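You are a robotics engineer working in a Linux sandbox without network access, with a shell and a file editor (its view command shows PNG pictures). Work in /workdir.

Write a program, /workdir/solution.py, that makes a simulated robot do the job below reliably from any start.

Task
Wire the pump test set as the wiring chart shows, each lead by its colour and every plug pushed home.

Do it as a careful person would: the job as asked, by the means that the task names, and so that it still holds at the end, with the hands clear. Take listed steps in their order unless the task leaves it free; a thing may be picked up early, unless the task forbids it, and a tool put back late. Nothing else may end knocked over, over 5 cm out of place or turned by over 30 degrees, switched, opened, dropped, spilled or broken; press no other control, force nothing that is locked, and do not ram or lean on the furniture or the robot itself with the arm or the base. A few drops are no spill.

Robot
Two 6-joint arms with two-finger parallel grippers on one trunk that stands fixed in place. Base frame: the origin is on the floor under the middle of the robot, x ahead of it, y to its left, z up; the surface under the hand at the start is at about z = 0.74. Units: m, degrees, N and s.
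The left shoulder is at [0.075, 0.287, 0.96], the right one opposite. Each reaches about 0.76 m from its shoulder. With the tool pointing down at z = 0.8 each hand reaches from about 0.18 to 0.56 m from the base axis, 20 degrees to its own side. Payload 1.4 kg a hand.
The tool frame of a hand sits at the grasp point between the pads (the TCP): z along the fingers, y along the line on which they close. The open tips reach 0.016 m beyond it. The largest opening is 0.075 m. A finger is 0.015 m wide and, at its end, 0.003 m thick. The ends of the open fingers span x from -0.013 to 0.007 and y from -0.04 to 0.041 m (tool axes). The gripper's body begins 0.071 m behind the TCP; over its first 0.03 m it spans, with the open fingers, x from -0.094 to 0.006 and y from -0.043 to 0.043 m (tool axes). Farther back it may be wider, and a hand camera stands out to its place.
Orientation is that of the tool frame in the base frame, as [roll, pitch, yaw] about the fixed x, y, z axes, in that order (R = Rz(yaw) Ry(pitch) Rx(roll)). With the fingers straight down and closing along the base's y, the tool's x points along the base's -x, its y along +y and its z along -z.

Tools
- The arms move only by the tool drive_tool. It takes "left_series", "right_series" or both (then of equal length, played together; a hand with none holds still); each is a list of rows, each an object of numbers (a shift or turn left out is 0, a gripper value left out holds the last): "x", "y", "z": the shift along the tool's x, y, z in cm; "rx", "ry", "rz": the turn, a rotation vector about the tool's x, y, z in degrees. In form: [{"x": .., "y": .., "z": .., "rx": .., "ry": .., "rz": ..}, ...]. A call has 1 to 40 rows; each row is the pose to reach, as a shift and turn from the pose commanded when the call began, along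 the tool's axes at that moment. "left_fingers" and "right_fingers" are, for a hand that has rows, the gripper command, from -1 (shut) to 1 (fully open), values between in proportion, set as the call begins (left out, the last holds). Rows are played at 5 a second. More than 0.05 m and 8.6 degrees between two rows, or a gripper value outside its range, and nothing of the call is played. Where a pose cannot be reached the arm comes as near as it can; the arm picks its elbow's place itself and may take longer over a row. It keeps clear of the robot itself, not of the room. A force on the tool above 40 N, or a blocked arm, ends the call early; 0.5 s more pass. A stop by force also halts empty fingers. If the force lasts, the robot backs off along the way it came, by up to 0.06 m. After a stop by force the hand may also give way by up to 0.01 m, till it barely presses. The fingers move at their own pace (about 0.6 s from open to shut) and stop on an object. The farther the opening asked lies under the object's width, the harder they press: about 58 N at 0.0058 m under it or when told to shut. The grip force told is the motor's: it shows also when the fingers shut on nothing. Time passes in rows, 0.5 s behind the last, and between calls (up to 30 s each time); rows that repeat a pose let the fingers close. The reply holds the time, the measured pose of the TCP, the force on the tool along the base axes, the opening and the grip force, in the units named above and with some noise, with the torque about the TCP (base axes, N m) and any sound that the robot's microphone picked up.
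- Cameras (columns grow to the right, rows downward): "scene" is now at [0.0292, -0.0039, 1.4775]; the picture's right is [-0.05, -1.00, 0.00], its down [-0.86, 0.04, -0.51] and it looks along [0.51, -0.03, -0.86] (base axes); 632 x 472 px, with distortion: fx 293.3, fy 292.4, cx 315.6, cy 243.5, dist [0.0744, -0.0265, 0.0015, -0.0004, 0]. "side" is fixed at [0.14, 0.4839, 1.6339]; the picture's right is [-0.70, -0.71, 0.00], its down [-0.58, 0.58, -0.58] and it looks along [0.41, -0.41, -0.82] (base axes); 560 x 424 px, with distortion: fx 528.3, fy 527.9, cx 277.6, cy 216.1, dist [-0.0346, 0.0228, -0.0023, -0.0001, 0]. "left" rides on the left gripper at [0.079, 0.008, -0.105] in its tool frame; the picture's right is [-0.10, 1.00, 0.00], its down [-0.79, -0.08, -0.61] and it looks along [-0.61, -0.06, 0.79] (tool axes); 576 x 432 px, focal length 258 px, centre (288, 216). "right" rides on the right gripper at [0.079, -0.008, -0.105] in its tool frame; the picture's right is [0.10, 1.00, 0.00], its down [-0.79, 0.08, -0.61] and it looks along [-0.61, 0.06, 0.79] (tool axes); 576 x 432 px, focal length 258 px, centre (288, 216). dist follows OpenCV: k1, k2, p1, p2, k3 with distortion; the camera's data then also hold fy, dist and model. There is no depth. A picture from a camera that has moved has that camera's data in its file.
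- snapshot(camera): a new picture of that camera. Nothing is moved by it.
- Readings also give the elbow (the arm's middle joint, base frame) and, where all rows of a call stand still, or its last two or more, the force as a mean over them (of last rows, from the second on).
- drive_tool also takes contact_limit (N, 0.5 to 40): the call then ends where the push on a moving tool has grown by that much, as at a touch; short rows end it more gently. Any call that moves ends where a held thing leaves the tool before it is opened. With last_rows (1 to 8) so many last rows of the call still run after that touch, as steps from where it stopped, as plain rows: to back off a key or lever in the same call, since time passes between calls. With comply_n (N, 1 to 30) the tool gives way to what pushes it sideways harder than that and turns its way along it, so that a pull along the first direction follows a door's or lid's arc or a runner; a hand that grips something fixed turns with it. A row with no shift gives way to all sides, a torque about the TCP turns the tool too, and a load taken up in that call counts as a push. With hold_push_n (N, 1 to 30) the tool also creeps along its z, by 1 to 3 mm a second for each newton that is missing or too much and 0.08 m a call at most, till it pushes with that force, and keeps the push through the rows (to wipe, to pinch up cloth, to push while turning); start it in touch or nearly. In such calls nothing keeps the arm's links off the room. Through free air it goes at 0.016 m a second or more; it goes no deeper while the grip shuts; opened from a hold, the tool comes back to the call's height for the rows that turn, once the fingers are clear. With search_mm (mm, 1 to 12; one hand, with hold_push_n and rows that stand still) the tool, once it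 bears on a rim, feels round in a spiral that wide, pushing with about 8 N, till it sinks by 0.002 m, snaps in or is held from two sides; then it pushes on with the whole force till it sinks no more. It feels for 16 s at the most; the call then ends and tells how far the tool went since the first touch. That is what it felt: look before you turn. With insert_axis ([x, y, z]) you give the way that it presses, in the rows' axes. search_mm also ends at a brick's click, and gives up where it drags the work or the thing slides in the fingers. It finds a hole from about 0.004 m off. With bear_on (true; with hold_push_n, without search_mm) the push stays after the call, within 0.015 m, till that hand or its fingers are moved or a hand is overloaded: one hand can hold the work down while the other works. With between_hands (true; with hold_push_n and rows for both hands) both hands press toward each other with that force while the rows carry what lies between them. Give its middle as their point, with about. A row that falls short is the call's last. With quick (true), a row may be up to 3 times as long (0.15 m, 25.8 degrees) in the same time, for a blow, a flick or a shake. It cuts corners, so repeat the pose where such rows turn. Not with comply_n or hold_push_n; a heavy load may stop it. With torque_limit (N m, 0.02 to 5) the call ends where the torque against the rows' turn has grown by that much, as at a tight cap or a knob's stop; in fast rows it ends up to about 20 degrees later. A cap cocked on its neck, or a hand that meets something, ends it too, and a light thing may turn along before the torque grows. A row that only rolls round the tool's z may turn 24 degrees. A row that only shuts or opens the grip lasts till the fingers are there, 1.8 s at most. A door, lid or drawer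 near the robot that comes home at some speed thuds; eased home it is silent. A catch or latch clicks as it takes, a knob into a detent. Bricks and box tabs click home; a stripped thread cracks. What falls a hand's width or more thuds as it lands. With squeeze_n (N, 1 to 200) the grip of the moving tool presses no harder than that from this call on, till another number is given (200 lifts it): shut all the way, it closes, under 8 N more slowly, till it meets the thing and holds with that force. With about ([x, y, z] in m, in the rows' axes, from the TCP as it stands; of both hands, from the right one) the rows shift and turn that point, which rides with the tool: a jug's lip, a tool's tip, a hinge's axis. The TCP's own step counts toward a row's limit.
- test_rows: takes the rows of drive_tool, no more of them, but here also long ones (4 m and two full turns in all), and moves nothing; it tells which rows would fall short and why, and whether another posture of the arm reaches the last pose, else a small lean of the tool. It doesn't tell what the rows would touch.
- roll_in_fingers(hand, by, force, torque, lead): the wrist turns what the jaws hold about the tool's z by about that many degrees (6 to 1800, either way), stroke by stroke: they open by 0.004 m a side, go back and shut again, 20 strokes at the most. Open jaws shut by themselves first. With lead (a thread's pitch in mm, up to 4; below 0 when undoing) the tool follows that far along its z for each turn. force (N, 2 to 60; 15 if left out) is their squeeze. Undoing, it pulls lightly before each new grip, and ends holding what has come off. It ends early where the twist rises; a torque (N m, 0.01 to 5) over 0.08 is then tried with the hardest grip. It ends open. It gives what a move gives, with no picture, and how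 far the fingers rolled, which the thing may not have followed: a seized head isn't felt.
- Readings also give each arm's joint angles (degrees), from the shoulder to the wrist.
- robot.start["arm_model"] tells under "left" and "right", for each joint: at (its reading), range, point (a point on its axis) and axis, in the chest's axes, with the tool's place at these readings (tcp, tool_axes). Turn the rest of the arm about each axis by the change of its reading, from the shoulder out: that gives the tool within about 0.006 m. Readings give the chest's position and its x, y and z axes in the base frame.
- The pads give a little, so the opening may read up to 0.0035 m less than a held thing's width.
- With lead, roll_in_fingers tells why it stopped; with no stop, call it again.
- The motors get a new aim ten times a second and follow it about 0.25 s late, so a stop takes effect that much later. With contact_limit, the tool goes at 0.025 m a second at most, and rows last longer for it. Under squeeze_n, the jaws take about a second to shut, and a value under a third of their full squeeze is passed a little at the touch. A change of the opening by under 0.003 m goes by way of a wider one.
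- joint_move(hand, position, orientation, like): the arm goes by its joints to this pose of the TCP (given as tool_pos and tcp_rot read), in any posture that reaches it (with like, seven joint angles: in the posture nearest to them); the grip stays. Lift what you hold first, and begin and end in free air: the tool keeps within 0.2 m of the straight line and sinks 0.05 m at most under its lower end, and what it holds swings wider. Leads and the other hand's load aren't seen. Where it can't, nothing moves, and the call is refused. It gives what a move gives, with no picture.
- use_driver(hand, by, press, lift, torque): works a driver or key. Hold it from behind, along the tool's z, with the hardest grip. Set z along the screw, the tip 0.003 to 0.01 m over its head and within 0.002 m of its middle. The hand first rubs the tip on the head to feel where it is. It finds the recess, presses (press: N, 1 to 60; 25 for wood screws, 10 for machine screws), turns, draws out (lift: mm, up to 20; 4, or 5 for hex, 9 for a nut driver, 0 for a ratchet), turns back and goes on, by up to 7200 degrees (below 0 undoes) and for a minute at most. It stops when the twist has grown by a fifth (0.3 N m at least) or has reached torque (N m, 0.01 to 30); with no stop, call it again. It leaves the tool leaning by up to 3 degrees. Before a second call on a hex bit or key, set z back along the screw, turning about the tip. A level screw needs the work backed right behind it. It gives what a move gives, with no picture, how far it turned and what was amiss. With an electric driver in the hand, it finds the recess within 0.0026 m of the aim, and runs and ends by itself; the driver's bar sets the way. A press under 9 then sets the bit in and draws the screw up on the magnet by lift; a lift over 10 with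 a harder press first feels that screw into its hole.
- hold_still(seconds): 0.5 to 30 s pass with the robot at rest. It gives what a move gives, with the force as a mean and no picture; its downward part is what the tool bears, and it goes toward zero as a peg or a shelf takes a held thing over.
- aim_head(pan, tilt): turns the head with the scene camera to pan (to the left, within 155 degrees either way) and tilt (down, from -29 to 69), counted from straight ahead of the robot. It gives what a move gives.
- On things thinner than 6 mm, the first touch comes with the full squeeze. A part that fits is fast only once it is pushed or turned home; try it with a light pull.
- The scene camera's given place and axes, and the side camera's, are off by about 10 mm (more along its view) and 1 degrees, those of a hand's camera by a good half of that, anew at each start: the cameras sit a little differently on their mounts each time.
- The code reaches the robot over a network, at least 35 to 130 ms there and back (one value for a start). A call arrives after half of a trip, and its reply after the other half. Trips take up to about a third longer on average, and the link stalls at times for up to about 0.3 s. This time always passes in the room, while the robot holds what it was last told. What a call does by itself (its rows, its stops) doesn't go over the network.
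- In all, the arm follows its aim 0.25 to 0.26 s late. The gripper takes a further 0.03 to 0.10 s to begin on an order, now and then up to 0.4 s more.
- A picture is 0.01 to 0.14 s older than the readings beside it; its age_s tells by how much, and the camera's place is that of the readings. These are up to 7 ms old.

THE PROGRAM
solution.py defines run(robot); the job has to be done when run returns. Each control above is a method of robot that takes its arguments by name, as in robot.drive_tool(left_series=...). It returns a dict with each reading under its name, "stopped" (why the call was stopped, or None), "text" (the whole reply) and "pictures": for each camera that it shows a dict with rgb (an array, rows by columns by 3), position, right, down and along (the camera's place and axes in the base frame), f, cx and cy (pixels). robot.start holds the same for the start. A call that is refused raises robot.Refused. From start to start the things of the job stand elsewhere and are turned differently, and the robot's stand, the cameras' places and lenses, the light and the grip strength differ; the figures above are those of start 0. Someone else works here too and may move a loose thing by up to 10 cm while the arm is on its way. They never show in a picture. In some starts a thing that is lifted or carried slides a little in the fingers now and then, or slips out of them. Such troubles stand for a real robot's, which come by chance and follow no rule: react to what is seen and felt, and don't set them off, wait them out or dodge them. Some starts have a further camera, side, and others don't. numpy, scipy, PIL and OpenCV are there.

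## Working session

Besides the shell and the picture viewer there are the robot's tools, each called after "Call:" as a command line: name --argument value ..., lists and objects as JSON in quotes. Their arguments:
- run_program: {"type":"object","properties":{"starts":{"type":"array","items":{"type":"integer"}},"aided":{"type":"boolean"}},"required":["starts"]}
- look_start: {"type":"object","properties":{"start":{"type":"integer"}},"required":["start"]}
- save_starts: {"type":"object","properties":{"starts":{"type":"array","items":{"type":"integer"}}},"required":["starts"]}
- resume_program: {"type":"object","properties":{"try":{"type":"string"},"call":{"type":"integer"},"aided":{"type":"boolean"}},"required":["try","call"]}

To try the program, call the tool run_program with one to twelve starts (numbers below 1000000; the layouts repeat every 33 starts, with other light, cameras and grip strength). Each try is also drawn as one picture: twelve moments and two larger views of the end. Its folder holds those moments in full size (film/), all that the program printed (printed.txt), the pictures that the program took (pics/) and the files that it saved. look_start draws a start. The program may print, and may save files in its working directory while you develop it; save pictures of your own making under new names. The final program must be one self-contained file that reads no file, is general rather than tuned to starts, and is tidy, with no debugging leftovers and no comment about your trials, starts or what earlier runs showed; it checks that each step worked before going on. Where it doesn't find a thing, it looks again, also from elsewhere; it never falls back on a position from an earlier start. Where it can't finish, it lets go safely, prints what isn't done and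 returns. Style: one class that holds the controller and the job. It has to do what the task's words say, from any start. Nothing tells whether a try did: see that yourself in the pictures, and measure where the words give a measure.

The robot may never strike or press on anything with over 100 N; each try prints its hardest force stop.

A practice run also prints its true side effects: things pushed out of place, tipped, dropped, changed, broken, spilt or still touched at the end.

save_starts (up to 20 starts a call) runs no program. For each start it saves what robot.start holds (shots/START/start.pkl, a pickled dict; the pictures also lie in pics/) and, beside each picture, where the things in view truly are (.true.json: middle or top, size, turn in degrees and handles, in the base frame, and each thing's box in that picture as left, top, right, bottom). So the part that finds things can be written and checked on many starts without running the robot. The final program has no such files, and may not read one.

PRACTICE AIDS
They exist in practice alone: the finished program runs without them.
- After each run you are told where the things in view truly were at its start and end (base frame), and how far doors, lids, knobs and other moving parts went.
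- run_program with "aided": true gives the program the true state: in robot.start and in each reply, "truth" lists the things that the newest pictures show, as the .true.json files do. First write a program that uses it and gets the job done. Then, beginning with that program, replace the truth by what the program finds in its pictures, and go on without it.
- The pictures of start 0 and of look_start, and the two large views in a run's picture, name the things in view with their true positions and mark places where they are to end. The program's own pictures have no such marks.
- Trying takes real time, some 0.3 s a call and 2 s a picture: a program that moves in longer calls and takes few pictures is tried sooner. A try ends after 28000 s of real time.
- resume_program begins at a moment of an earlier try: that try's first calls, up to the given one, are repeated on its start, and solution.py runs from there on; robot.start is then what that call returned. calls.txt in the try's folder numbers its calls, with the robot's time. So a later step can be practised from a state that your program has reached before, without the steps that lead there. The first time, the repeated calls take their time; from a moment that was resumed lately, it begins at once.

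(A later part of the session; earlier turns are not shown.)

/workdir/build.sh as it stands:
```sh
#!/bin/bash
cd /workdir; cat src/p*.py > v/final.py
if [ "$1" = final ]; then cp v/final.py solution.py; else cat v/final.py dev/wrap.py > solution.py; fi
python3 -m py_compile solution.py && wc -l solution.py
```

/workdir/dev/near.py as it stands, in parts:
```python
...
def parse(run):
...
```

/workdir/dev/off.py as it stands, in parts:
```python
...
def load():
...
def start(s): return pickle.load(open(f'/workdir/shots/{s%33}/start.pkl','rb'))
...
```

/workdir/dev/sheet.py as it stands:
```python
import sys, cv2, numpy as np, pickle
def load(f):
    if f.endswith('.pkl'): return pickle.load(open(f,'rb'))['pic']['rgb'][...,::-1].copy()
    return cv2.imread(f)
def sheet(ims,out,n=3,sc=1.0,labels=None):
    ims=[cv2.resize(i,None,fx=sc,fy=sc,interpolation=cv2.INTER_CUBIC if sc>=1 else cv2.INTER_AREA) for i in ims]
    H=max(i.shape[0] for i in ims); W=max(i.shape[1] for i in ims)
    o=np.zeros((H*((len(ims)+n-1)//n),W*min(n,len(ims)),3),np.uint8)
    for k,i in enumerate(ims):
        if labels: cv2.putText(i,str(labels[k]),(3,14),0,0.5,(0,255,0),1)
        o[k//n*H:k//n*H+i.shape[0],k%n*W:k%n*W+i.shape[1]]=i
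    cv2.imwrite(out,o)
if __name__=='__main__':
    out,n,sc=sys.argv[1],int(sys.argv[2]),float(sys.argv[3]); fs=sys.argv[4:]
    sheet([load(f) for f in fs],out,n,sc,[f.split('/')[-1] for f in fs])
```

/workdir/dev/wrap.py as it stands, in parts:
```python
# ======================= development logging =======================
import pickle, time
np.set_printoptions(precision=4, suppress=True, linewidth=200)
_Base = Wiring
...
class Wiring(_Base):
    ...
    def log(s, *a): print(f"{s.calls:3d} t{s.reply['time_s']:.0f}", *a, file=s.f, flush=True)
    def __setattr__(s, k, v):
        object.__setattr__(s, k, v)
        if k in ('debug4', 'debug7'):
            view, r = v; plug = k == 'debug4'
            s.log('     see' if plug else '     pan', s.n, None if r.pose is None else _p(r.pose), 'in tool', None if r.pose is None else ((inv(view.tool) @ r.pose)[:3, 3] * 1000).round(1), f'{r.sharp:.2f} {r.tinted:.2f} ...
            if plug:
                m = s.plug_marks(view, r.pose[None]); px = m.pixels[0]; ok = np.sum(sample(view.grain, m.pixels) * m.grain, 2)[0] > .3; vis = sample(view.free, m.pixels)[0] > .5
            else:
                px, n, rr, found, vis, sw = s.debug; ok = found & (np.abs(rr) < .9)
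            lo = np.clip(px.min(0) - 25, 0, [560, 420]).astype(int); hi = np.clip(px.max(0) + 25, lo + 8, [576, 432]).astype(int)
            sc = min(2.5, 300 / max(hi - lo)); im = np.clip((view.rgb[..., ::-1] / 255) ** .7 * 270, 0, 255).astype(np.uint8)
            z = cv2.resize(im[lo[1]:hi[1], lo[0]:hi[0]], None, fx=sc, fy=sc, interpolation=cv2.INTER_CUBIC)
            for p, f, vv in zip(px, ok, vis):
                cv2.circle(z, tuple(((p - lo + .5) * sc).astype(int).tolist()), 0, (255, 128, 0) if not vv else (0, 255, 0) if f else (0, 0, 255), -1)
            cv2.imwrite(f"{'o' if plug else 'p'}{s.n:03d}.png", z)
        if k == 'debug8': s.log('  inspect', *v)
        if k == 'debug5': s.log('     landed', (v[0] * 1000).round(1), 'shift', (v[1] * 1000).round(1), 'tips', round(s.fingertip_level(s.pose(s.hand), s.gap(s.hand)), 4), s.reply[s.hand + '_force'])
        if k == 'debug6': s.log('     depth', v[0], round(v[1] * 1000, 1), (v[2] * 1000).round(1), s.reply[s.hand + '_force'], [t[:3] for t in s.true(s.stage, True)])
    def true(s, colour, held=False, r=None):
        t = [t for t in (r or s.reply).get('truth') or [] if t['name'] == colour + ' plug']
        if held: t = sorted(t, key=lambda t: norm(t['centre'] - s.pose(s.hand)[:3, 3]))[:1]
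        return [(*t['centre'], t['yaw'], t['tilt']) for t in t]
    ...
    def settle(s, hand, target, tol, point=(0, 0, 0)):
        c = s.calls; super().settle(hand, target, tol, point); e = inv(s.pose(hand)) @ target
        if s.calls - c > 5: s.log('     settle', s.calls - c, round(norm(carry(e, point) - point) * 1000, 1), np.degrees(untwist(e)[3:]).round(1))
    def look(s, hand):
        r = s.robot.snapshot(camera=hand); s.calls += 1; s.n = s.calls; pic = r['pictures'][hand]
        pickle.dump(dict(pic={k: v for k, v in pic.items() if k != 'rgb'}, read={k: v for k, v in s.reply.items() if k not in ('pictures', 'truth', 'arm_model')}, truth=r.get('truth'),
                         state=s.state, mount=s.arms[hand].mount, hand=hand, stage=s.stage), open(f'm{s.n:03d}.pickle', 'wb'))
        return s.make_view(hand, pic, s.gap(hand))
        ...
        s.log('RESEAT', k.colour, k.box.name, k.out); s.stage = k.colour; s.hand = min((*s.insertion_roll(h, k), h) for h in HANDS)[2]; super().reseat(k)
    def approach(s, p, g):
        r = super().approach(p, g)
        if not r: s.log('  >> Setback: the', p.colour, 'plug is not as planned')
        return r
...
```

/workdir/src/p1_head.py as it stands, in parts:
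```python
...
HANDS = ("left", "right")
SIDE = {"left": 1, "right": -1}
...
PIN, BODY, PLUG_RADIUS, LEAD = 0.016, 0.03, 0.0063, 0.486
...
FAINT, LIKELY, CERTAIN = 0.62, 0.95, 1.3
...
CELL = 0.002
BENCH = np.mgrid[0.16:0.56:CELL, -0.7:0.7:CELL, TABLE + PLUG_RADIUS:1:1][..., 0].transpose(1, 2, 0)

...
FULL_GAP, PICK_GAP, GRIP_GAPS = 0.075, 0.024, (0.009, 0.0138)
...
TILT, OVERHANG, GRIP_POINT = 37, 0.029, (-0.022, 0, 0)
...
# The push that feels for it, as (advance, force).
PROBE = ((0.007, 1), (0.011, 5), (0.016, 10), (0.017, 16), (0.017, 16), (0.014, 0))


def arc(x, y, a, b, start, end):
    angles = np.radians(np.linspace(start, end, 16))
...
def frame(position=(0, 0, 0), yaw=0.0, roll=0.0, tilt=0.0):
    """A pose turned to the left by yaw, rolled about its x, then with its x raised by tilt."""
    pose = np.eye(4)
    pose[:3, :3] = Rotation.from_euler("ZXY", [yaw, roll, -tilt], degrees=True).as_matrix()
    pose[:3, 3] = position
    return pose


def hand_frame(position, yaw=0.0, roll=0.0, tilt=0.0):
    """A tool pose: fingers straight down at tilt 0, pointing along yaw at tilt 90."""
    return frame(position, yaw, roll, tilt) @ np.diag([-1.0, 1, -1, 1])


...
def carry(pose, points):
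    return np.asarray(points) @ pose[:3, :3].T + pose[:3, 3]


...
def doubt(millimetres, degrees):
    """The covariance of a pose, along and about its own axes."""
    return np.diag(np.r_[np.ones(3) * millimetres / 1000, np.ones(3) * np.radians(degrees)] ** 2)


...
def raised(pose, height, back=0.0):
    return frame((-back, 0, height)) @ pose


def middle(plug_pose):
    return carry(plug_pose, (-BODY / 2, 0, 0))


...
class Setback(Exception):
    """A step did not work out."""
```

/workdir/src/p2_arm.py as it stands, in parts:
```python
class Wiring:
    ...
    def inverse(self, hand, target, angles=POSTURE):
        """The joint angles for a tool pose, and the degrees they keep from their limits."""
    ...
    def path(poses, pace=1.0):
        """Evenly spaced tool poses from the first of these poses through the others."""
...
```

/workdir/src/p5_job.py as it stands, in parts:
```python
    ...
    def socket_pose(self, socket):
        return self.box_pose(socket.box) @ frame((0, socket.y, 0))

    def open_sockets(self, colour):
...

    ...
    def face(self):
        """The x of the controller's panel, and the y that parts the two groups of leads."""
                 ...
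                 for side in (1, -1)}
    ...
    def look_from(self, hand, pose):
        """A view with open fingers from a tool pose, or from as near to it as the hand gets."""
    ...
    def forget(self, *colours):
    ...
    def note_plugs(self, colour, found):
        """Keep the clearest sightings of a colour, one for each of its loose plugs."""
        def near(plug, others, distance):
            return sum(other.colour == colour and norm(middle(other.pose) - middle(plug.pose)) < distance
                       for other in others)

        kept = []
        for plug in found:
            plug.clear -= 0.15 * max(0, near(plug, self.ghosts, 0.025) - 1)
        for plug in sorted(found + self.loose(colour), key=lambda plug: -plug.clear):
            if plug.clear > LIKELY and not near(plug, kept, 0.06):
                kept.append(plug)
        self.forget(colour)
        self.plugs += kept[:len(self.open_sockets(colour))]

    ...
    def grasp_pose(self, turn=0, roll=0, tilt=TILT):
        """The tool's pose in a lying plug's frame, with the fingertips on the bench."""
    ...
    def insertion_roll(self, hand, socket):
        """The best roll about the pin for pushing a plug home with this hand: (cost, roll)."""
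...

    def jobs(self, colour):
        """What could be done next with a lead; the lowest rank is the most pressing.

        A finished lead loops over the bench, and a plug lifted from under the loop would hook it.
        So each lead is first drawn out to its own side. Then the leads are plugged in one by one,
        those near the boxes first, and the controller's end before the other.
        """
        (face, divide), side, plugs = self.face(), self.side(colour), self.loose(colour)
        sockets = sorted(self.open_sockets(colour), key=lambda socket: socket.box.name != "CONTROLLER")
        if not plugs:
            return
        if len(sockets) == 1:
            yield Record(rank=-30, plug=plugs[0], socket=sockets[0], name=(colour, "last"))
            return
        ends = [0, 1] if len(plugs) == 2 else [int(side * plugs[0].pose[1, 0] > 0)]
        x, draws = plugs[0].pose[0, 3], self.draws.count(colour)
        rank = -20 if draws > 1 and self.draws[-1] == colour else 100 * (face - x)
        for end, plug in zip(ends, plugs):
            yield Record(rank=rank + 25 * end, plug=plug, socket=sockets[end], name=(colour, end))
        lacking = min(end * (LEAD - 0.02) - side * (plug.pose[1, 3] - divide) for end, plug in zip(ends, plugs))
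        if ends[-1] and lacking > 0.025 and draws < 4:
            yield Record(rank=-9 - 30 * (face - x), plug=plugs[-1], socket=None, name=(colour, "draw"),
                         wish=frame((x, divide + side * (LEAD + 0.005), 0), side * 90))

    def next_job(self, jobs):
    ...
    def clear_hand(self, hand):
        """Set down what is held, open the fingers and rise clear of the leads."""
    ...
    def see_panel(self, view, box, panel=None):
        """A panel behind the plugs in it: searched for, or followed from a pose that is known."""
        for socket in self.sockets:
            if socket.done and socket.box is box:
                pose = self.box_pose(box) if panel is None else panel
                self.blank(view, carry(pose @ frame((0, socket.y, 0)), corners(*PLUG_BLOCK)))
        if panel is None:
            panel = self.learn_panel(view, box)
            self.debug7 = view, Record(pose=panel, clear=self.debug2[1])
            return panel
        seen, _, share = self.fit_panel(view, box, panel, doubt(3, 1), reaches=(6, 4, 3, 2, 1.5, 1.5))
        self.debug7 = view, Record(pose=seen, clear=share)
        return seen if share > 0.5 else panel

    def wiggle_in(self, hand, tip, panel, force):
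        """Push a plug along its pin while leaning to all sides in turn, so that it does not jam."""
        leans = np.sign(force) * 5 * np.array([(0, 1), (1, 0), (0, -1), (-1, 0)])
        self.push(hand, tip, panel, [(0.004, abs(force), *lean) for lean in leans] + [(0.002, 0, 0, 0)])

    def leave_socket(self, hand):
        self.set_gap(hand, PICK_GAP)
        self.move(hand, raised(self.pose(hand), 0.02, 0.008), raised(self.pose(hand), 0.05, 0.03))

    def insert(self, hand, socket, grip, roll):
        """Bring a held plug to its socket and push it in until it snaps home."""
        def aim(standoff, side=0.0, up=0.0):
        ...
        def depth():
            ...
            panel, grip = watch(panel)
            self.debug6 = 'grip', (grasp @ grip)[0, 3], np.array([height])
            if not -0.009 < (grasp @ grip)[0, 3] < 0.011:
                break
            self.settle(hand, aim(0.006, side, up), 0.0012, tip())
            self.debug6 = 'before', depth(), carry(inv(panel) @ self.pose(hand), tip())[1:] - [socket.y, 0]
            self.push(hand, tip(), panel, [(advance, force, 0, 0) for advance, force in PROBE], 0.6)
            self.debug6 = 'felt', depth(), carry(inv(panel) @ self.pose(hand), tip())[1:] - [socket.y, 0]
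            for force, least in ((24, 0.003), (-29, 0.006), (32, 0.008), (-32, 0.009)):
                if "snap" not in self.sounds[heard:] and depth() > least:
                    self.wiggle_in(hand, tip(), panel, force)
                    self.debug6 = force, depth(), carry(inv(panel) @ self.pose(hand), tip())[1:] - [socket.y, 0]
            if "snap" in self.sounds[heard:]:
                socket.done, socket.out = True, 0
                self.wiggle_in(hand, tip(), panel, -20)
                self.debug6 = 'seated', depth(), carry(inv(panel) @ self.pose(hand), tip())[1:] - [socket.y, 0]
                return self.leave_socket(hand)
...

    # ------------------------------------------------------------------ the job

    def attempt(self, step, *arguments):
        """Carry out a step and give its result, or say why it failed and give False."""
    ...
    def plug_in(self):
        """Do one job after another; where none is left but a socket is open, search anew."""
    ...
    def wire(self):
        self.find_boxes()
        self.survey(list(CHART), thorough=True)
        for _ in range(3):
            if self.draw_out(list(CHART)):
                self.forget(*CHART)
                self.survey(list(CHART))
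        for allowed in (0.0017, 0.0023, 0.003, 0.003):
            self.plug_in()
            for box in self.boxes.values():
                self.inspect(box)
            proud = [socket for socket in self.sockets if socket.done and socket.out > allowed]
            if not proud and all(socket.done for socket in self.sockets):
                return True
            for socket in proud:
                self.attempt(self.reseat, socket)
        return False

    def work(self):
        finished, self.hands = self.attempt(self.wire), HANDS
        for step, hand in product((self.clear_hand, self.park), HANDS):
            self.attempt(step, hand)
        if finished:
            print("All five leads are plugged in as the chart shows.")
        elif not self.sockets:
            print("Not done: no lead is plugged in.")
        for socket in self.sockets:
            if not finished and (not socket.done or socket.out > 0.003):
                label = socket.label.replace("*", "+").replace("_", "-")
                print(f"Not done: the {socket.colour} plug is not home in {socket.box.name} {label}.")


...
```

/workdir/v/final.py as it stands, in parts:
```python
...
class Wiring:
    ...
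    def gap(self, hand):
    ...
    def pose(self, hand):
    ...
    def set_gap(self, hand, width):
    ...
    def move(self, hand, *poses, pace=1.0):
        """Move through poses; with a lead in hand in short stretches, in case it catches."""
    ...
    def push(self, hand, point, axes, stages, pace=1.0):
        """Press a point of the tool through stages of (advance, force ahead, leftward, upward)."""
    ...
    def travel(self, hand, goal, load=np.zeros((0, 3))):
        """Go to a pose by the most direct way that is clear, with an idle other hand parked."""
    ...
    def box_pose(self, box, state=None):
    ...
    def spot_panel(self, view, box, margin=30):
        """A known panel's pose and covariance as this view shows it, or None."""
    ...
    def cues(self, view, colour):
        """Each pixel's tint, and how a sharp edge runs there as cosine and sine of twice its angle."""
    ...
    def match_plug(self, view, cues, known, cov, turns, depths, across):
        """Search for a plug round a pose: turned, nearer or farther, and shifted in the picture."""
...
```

```bash
cd /workdir; python3 - <<'E'
import sys; sys.path.insert(0,'/workdir/dev')
import numpy as np
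from off import *
g=load(); w=g['W'](start(15)); hf=g['hand_frame']
print(np.degrees(w.arms['left'].limits))
for x in (0.29,0.34,0.40):
  for y in (0.0,0.1,0.29):
    print(x,y,[ (z,[int(w.inverse('left',hf((x,y,z),0,0,t))[1]) for t in (37,55,70,85,100)]) for z in (1.0,1.1,1.2,1.27)])
print()
for yaw in (0,30,45,60):
  print(yaw,[ ((y,z),[int(w.inverse('left',hf((0.33,y,z),yaw,0,t))[1]) for t in (37,55,70,85)]) for y,z in ((0.25,1.15),(0.35,1.05),(0.42,0.95))])
E
```

```text
[[-148.  -88.    2.  -88.    2. -118.]
 [ 173.  118.  175.   88.  178.  118.]]
0.29 0.0 [(1.0, [29, 38, 23, 11, -33]), (1.1, [4, 22, 23, 11, -7]), (1.2, [-90, -11, 17, 11, 12]), (1.27, [-90, -90, -90, 11, 12])]
0.29 0.1 [(1.0, [36, 43, 28, 17, -32]), (1.1, [13, 30, 28, 17, 10]), (1.2, [-19, 6, 27, 17, 17]), (1.27, [-90, -90, 9, 17, 17])]
0.29 0.29 [(1.0, [39, 30, 18, 2, -22]), (1.1, [19, 37, 30, 17, 5]), (1.2, [-3, 19, 38, 31, 20]), (1.27, [-90, 1, 25, 42, 30])]
0.34 0.0 [(1.0, [32, 42, 29, 20, -13]), (1.1, [6, 30, 29, 20, 12]), (1.2, [-90, -7, 29, 20, 20]), (1.27, [-90, -90, -90, 20, 20])]
0.34 0.1 [(1.0, [40, 49, 36, 21, -13]), (1.1, [17, 39, 37, 28, 24]), (1.2, [-90, 14, 37, 28, 28]), (1.27, [-90, -90, 22, 28, 28])]
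0.34 0.29 [(1.0, [45, 34, 19, 5, -9]), (1.1, [23, 44, 42, 28, 13]), (1.2, [-1, 24, 45, 40, 32]), (1.27, [-90, 5, 31, 49, 39])]
0.4 0.0 [(1.0, [33, 47, 36, 29, -1]), (1.1, [3, 36, 36, 29, 22]), (1.2, [-90, -90, 36, 29, 28]), (1.27, [-90, -90, -90, 29, 28])]
0.4 0.1 [(1.0, [43, 55, 41, 27, -3]), (1.1, [18, 45, 46, 39, 29]), (1.2, [-90, 19, 46, 39, 39]), (1.27, [-90, -90, 29, 39, 39])]
0.4 0.29 [(1.0, [49, 41, 25, 11, 0]), (1.1, [26, 51, 48, 31, 17]), (1.2, [-3, 28, 52, 52, 39]), (1.27, [-90, 5, 36, 59, 51])]

0 [((0.25, 1.15), [11, 33, 46, 35]), ((0.35, 1.05), [33, 46, 31, 16]), ((0.42, 0.95), [45, 29, 15, 1])]
30 [((0.25, 1.15), [0, 15, 26, 13]), ((0.35, 1.05), [31, 48, 33, 17]), ((0.42, 0.95), [43, 25, 10, -3])]
45 [((0.25, 1.15), [-10, -3, -1, -18]), ((0.35, 1.05), [26, 42, 32, 21]), ((0.42, 0.95), [45, 28, 13, 0])]
60 [((0.25, 1.15), [-23, -26, -37, -63]), ((0.35, 1.05), [17, 26, 20, 4]), ((0.42, 0.95), [48, 34, 21, 7])]
```

```bash
cd /workdir; python3 - <<'E'
import re
p='src/p5_job.py'; s=open(p).read()
def rep(a,b,n=1):
    global s
    assert s.count(a)==n,(a,s.count(a)); s=s.replace(a,b)
def between(a,b,new):
    global s
    i=s.index(a); j=s.index(b,i); s=s[:i]+new+s[j:]

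rep('''        kept = []
        for plug in found:
            plug.clear -= 0.15 * max(0, near(plug, self.ghosts, 0.025) - 1)
''','''        kept = []
        for plug in found:
            plug.clear -= 0.15 * max(0, near(plug, self.ghosts, 0.025) - 1)
            plug.clear -= sum(norm(middle(plug.pose) - self.socket_pose(socket)[:3, 3]) > LEAD
                              for socket in self.sockets if socket.colour == colour and socket.done)
''')
rep('''        those near the boxes first, and the controller's end before the other.
''','''        those near the boxes first, and the controller's end before the other, unless the other
        lies so far out that it would be dragged through the things there.
''')
rep('''        for end, plug in zip(ends, plugs):
            yield Record(rank=rank + 25 * end, plug=plug, socket=sockets[end], name=(colour, end))
''','''        first = side * (plugs[-1].pose[1, 3] - divide) > LEAD + 0.08
        for end, plug in zip(ends, plugs):
            yield Record(rank=rank + 25 * (end != first), plug=plug, socket=sockets[end], name=(colour, end))
''')
between('    def wiggle_in(','    def leave_socket(','''    def wiggle(self, hand, tip, panel, force, lean):
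        """Push or pull a plug along its pin, leaning to all sides in turn so that it does not jam.

        A pushed plug buckles up or down in the fingers, so the first lean is against that.
        """
        step = 0.004 * np.sign(force)
        lean *= 1 if carry(inv(panel) @ self.pose(hand), tip)[2] < -0.0005 else -1
        stages = [(step, force, *sideways) for sideways in ((0, lean), (5, 0), (0, -lean), (-5, 0))]
        self.push(hand, tip, panel, stages + [(step / 2, 0, 0, 0)])
        self.debug6 = force, carry(inv(panel) @ self.pose(hand), tip)[0], carry(inv(panel) @ self.pose(hand), tip)[2:]

    def press_home(self, hand, tip, panel, heard):
        """Push a pin that has found its hole on, harder and harder; tells if it snapped home."""
        for force, lean, least in SHOVES:
            if "snap" not in self.sounds[heard:] and carry(inv(panel) @ self.pose(hand), tip)[0] > least:
                self.wiggle(hand, tip, panel, force, lean)
        if "snap" in self.sounds[heard:]:
            self.wiggle(hand, tip, panel, 20, 5)
        return "snap" in self.sounds[heard:]

''')
between('            for force, least in ((24, 0.003)','    # ------------------------------------------------------------------ the job','''            if self.press_home(hand, tip(), panel, heard):
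                socket.done, socket.out = True, 0
                return self.leave_socket(hand)
            if depth() < 0.007:
                # The pin stands on the panel, which tells where along the line of sight it is.
                height += 0.25 * np.clip(depth() - 0.0015, -0.01, 0.004)
            else:
                self.wiggle(hand, tip(), panel, -8, 7)
            if depth() > 0.007:
                # The pin is wedged in its hole; a new grip takes the strain off it.
                socket.done = True
                self.leave_socket(hand)
                self.inspect(socket.box)
                return socket.done and self.reseat(socket)
            back = max(depth(), 0) + 0.012
            self.push(hand, tip(), panel, ((-back / 2, -8, 0, 0), (-back, 0, 0, 0)))
        self.move(hand, aim(0.035, up=0.03))
        raise Setback(f"the {socket.colour} plug did not go into its socket")

    def inspect(self, box):
        """See from above how far each plug stands out of a box; a socket without one is open again."""
        x, y, _ = self.box_pose(box)[:3, 3]
        checks = [Record(socket=socket, seen=False, outs=[])
                  for socket in self.sockets if socket.box is box and socket.done]
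        for back, shift in ((0.075, 0), (0.06, 0.05), (0.09, -0.05)):
            doubtful = [check for check in checks if not check.outs or np.mean(check.outs) > 0.0015]
            if not doubtful:
                break
            view = self.look_from(HANDS[int(y < self.face()[1])],
                                  hand_frame((x - back, y + shift, 0.9), tilt=10))
            panel = self.spot_panel(view, box)
            for check in doubtful:
                home = (panel[0] if panel else self.box_pose(box)) @ frame((0, check.socket.y, 0))
                found = self.match_plug(view, self.cues(view, check.socket.colour), home,
                                        doubt((8, 1, 0.5) if panel else 8, (20, 2, 2)), [np.eye(4)], [0], 0.016)
                self.debug4 = view, found
                self.debug8 = check.socket.colour, bool(panel), ((inv(home) @ found.pose)[:3, 3] * 1000).round(1)
                if found.clear > FAINT + 0.2:
                    check.seen = True
                    check.outs += [-(inv(home) @ found.pose)[0, 3]] if panel else []
        for check in checks:
            check.socket.done, check.socket.out = check.seen, np.mean(check.outs or 0)

    def take_hold(self, socket):
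        """Grip a plug that is in its socket: (hand, the pin's tip in the tool frame, panel)."""
        _, roll, hand = min((*self.insertion_roll(hand, socket), hand) for hand in HANDS)
        grasp = self.grasp_pose()
        held = frame((-socket.out, socket.y, 0), roll=roll) @ grasp
        self.set_gap(hand, PICK_GAP)
        self.travel(hand, raised(self.box_pose(socket.box) @ held, 0.07, 0.04))
        panel = self.see_panel(self.look(hand), socket.box)
        if panel is None:
            raise Setback(f"the {socket.box.name} panel was not recognised")
        self.settle(hand, raised(panel @ held, 0.022, 0.008), 0.002)
        panel = self.see_panel(self.look(hand), socket.box, panel)
        self.settle(hand, panel @ held, 0.0015)
        self.set_gap(hand, 0)
        if not GRIP_GAPS[0] < self.gap(hand) < GRIP_GAPS[1]:
            self.leave_socket(hand)
            raise Setback(f"the fingers did not close on the {socket.colour} plug alone")
        return hand, carry(inv(grasp), (PIN, 0, 0)), panel

    def reseat(self, socket):
        """Push a plug home that stands partly out of its socket."""
        hand, tip, panel = self.take_hold(socket)
        self.press_home(hand, tip, panel, len(self.sounds))
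        self.leave_socket(hand)

    def haul_in(self, socket):
        """Unplug a lead whose loose end is lost, lift all of it clear, and lay it out anew."""
        (face, divide), side = self.face(), self.side(socket.colour)
        hand, tip, panel = self.take_hold(socket)
        for _ in range(7):
            self.push(hand, tip, panel, [(-0.003, -4, 0, 0.5)] * 2)
            self.debug6 = 'pull', carry(inv(panel) @ self.pose(hand), tip)[0], carry(inv(panel) @ self.pose(hand), tip)[2:]
            if carry(inv(panel) @ self.pose(hand), tip)[0] < 0:
                break
        else:
            self.leave_socket(hand)
            raise Setback(f"the {socket.colour} plug did not come out of its socket")
        socket.done, x, y = False, face - 0.17, self.pose(hand)[1, 3]
        way = [hand_frame((x, y, z), tilt=tilt) for z, tilt in ((1, 50), (1.25, 80))]
        way += [hand_frame((x, divide + side * out, z), side * yaw, tilt=tilt)
                for out, z, yaw, tilt in ((0.1, 1.25, 0, 80), (0.33, 1.12, 20, 65), (0.42, 0.95, 50, 45))]
        self.attempt(self.move, hand, *way)
        self.attempt(self.lay_down, Record(hand=hand, turn=0, tilt=TILT), self.drawn_out(socket.colour, x))
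        self.clear_hand(hand)

''')
rep('''                         wish=frame((x, divide + side * (LEAD + 0.005), 0), side * 90))
''','''                         wish=self.drawn_out(colour, x))
''')
rep('''    def jobs(self, colour):
''','''    def drawn_out(self, colour, x):
        """Where the outer plug of a lead lies when all of the lead is on its own side."""
        side = self.side(colour)
        return frame((x, self.face()[1] + side * (LEAD + 0.005), 0), side * 90)

    def jobs(self, colour):
''')
rep('''            for socket in proud:
                self.attempt(self.reseat, socket)
        return False
''','''            for socket in self.sockets:
                if socket in halves:
                    self.attempt(self.haul_in, socket)
                elif socket in proud:
                    self.attempt(self.reseat, socket)
        return False
''')
between('        for allowed in (0.0017, 0.0023','    def work(','''        for allowed in (0.0017, 0.0023, 0.003, None):
            self.plug_in()
            lost = [socket for socket in self.sockets if socket.done and self.open_sockets(socket.colour)]
            for box in self.boxes.values():
                self.inspect(box)
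            faults = [socket for socket in self.sockets if not socket.done or socket.out > (allowed or 0.003)]
            if not faults or not allowed:
                return not faults
            for socket in lost:
                if socket.done:
                    self.attempt(self.haul_in, socket)
            for socket in faults:
                if socket.done:
                    self.attempt(self.reseat, socket)

''')
open(p,'w').write(s)
p='src/p1_head.py'; s=open(p).read()
rep('''(0.017, 16), (0.014, 0))
''','''(0.017, 16), (0.014, 0))
# The pushes that follow, as (force, upward or downward lean, how deep the pin has to be by then).
SHOVES = ((24, 5, 0.003), (27, 9, 0.006), (30, 11, 0.008), (30, 12, 0.009))
''')
rep('-0.7:0.7:CELL','-0.7:0.76:CELL')
open(p,'w').write(s)
p='dev/wrap.py'; s=open(p).read()
rep('''    def approach(s, p, g):''','''    def haul_in(s, k):
        s.log('HAUL', k.colour, k.box.name); s.stage = k.colour; s.hand = min((*s.insertion_roll(h, k), h) for h in HANDS)[2]; super().haul_in(k)
    def insert(s, hand, k, grip, roll):
        if len(s.open_sockets(k.colour)) == 1 and k.colour in DROP:
            DROP.remove(k.colour); s.log('DROP', k.colour); face, _ = s.face()
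            y = [s.socket_pose(o)[1, 3] for o in s.sockets if o.colour == k.colour and o.done][0]
            s.move(hand, hand_frame((face - .2, y + .2 * SIDE[hand], .86), 40 * SIDE[hand], tilt=20), hand_frame((face - .285, y + .1 * SIDE[hand], .8), 40 * SIDE[hand], tilt=0)); s.set_gap(hand, .04)
            s.robot.hold_still(seconds=2); s.calls += 1; return
        super().insert(hand, k, grip, roll)
    def approach(s, p, g):''')
rep('import pickle, time\n','''import pickle, time, os
try: DROP = eval(open('/workdir/v/drop.txt').read()).get(int(os.getcwd().split('start')[-1]), [])
except Exception as e: print('no drop', e, os.getcwd()); DROP = []
''')
rep("[t[:3] for t in s.true(s.stage, True)]","[(*t[:3], t[4]) for t in s.true(s.stage, True)]")
open(p,'w').write(s)
E
echo "{16:['red'],17:['blue'],18:['black'],19:['yellow']}" > v/drop.txt; ./build.sh; grep -n "wiggle_in" src/*.py; cat dev/sum.sh; python3 -m pyflakes v/final.py 2>&1 | head
```

```text
1605 solution.py
#!/bin/bash
# one line per job; only those with trouble unless ALL=1
for r in "$@"; do echo "== $r"; awk -v all=$ALL 'function out(){ if(j!="" && (all || n>1 || r ~ />>/ || r ~ /!/ || (d && !(r ~ /SNAP/)))) print j, "tries",n, r } /JOB/{out(); k++; j=$1" "$4" "$5" "$6" "$7" "$9" "$(NF-6)" "$(NF-5)" "$(NF-4)" "$(NF-3)" "$(NF-2); d=($0 ~ /direct/); n=0; r=""} /depth before/{n++} /snap/{r=r" SNAP"} / pop /{r=r" !POP"} /left the tool/{r=r" !SLIP"} />>/{r=r" >>"$6" "$7" "$8" "$9" "$10" "$11} END{out(); print k,"jobs"}' /workdir/runs/$r/log.txt | sed 's/turn=0 //; s/tilt=37 //; s/lean=0//' | cut -c1-130; done
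python3.13: No module named pyflakes
```

```bash
cd /workdir; python3 - <<'E'
p='src/p5_job.py'; s=open(p).read()
a='''        self.attempt(self.move, hand, *way)
'''
assert a in s
s=s.replace(a,'''        self.forget(socket.colour)
'''+a)
open(p,'w').write(s)
E
./build.sh; python3 - <<'E'
import sys,builtins,symtable
src=open('/workdir/solution.py').read()
import ast
t=ast.parse(src); defined={n.name for n in ast.walk(t) if isinstance(n,(ast.FunctionDef,ast.ClassDef))}|{n.id for n in ast.walk(t) if isinstance(n,ast.Name) and isinstance(n.ctx,ast.Store)}|{a.arg for n in ast.walk(t) if isinstance(n,ast.arguments) for a in n.args+n.kwonlyargs+[x for x in (n.vararg,n.kwarg) if x]}|{(a.asname or a.name) for n in ast.walk(t) if isinstance(n,(ast.Import,ast.ImportFrom)) for a in n.names}|set(dir(builtins))
print({n.id for n in ast.walk(t) if isinstance(n,ast.Name)}-defined)
attrs={n.attr for n in ast.walk(t) if isinstance(n,ast.Attribute) and isinstance(n.value,ast.Name) and n.value.id=='self'}
stored={n.attr for n in ast.walk(t) if isinstance(n,ast.Attribute) and isinstance(n.ctx,ast.Store)}
print(attrs-defined-stored)
E
```

```text
1606 solution.py
{'setback', 'refusal'}
set()
```

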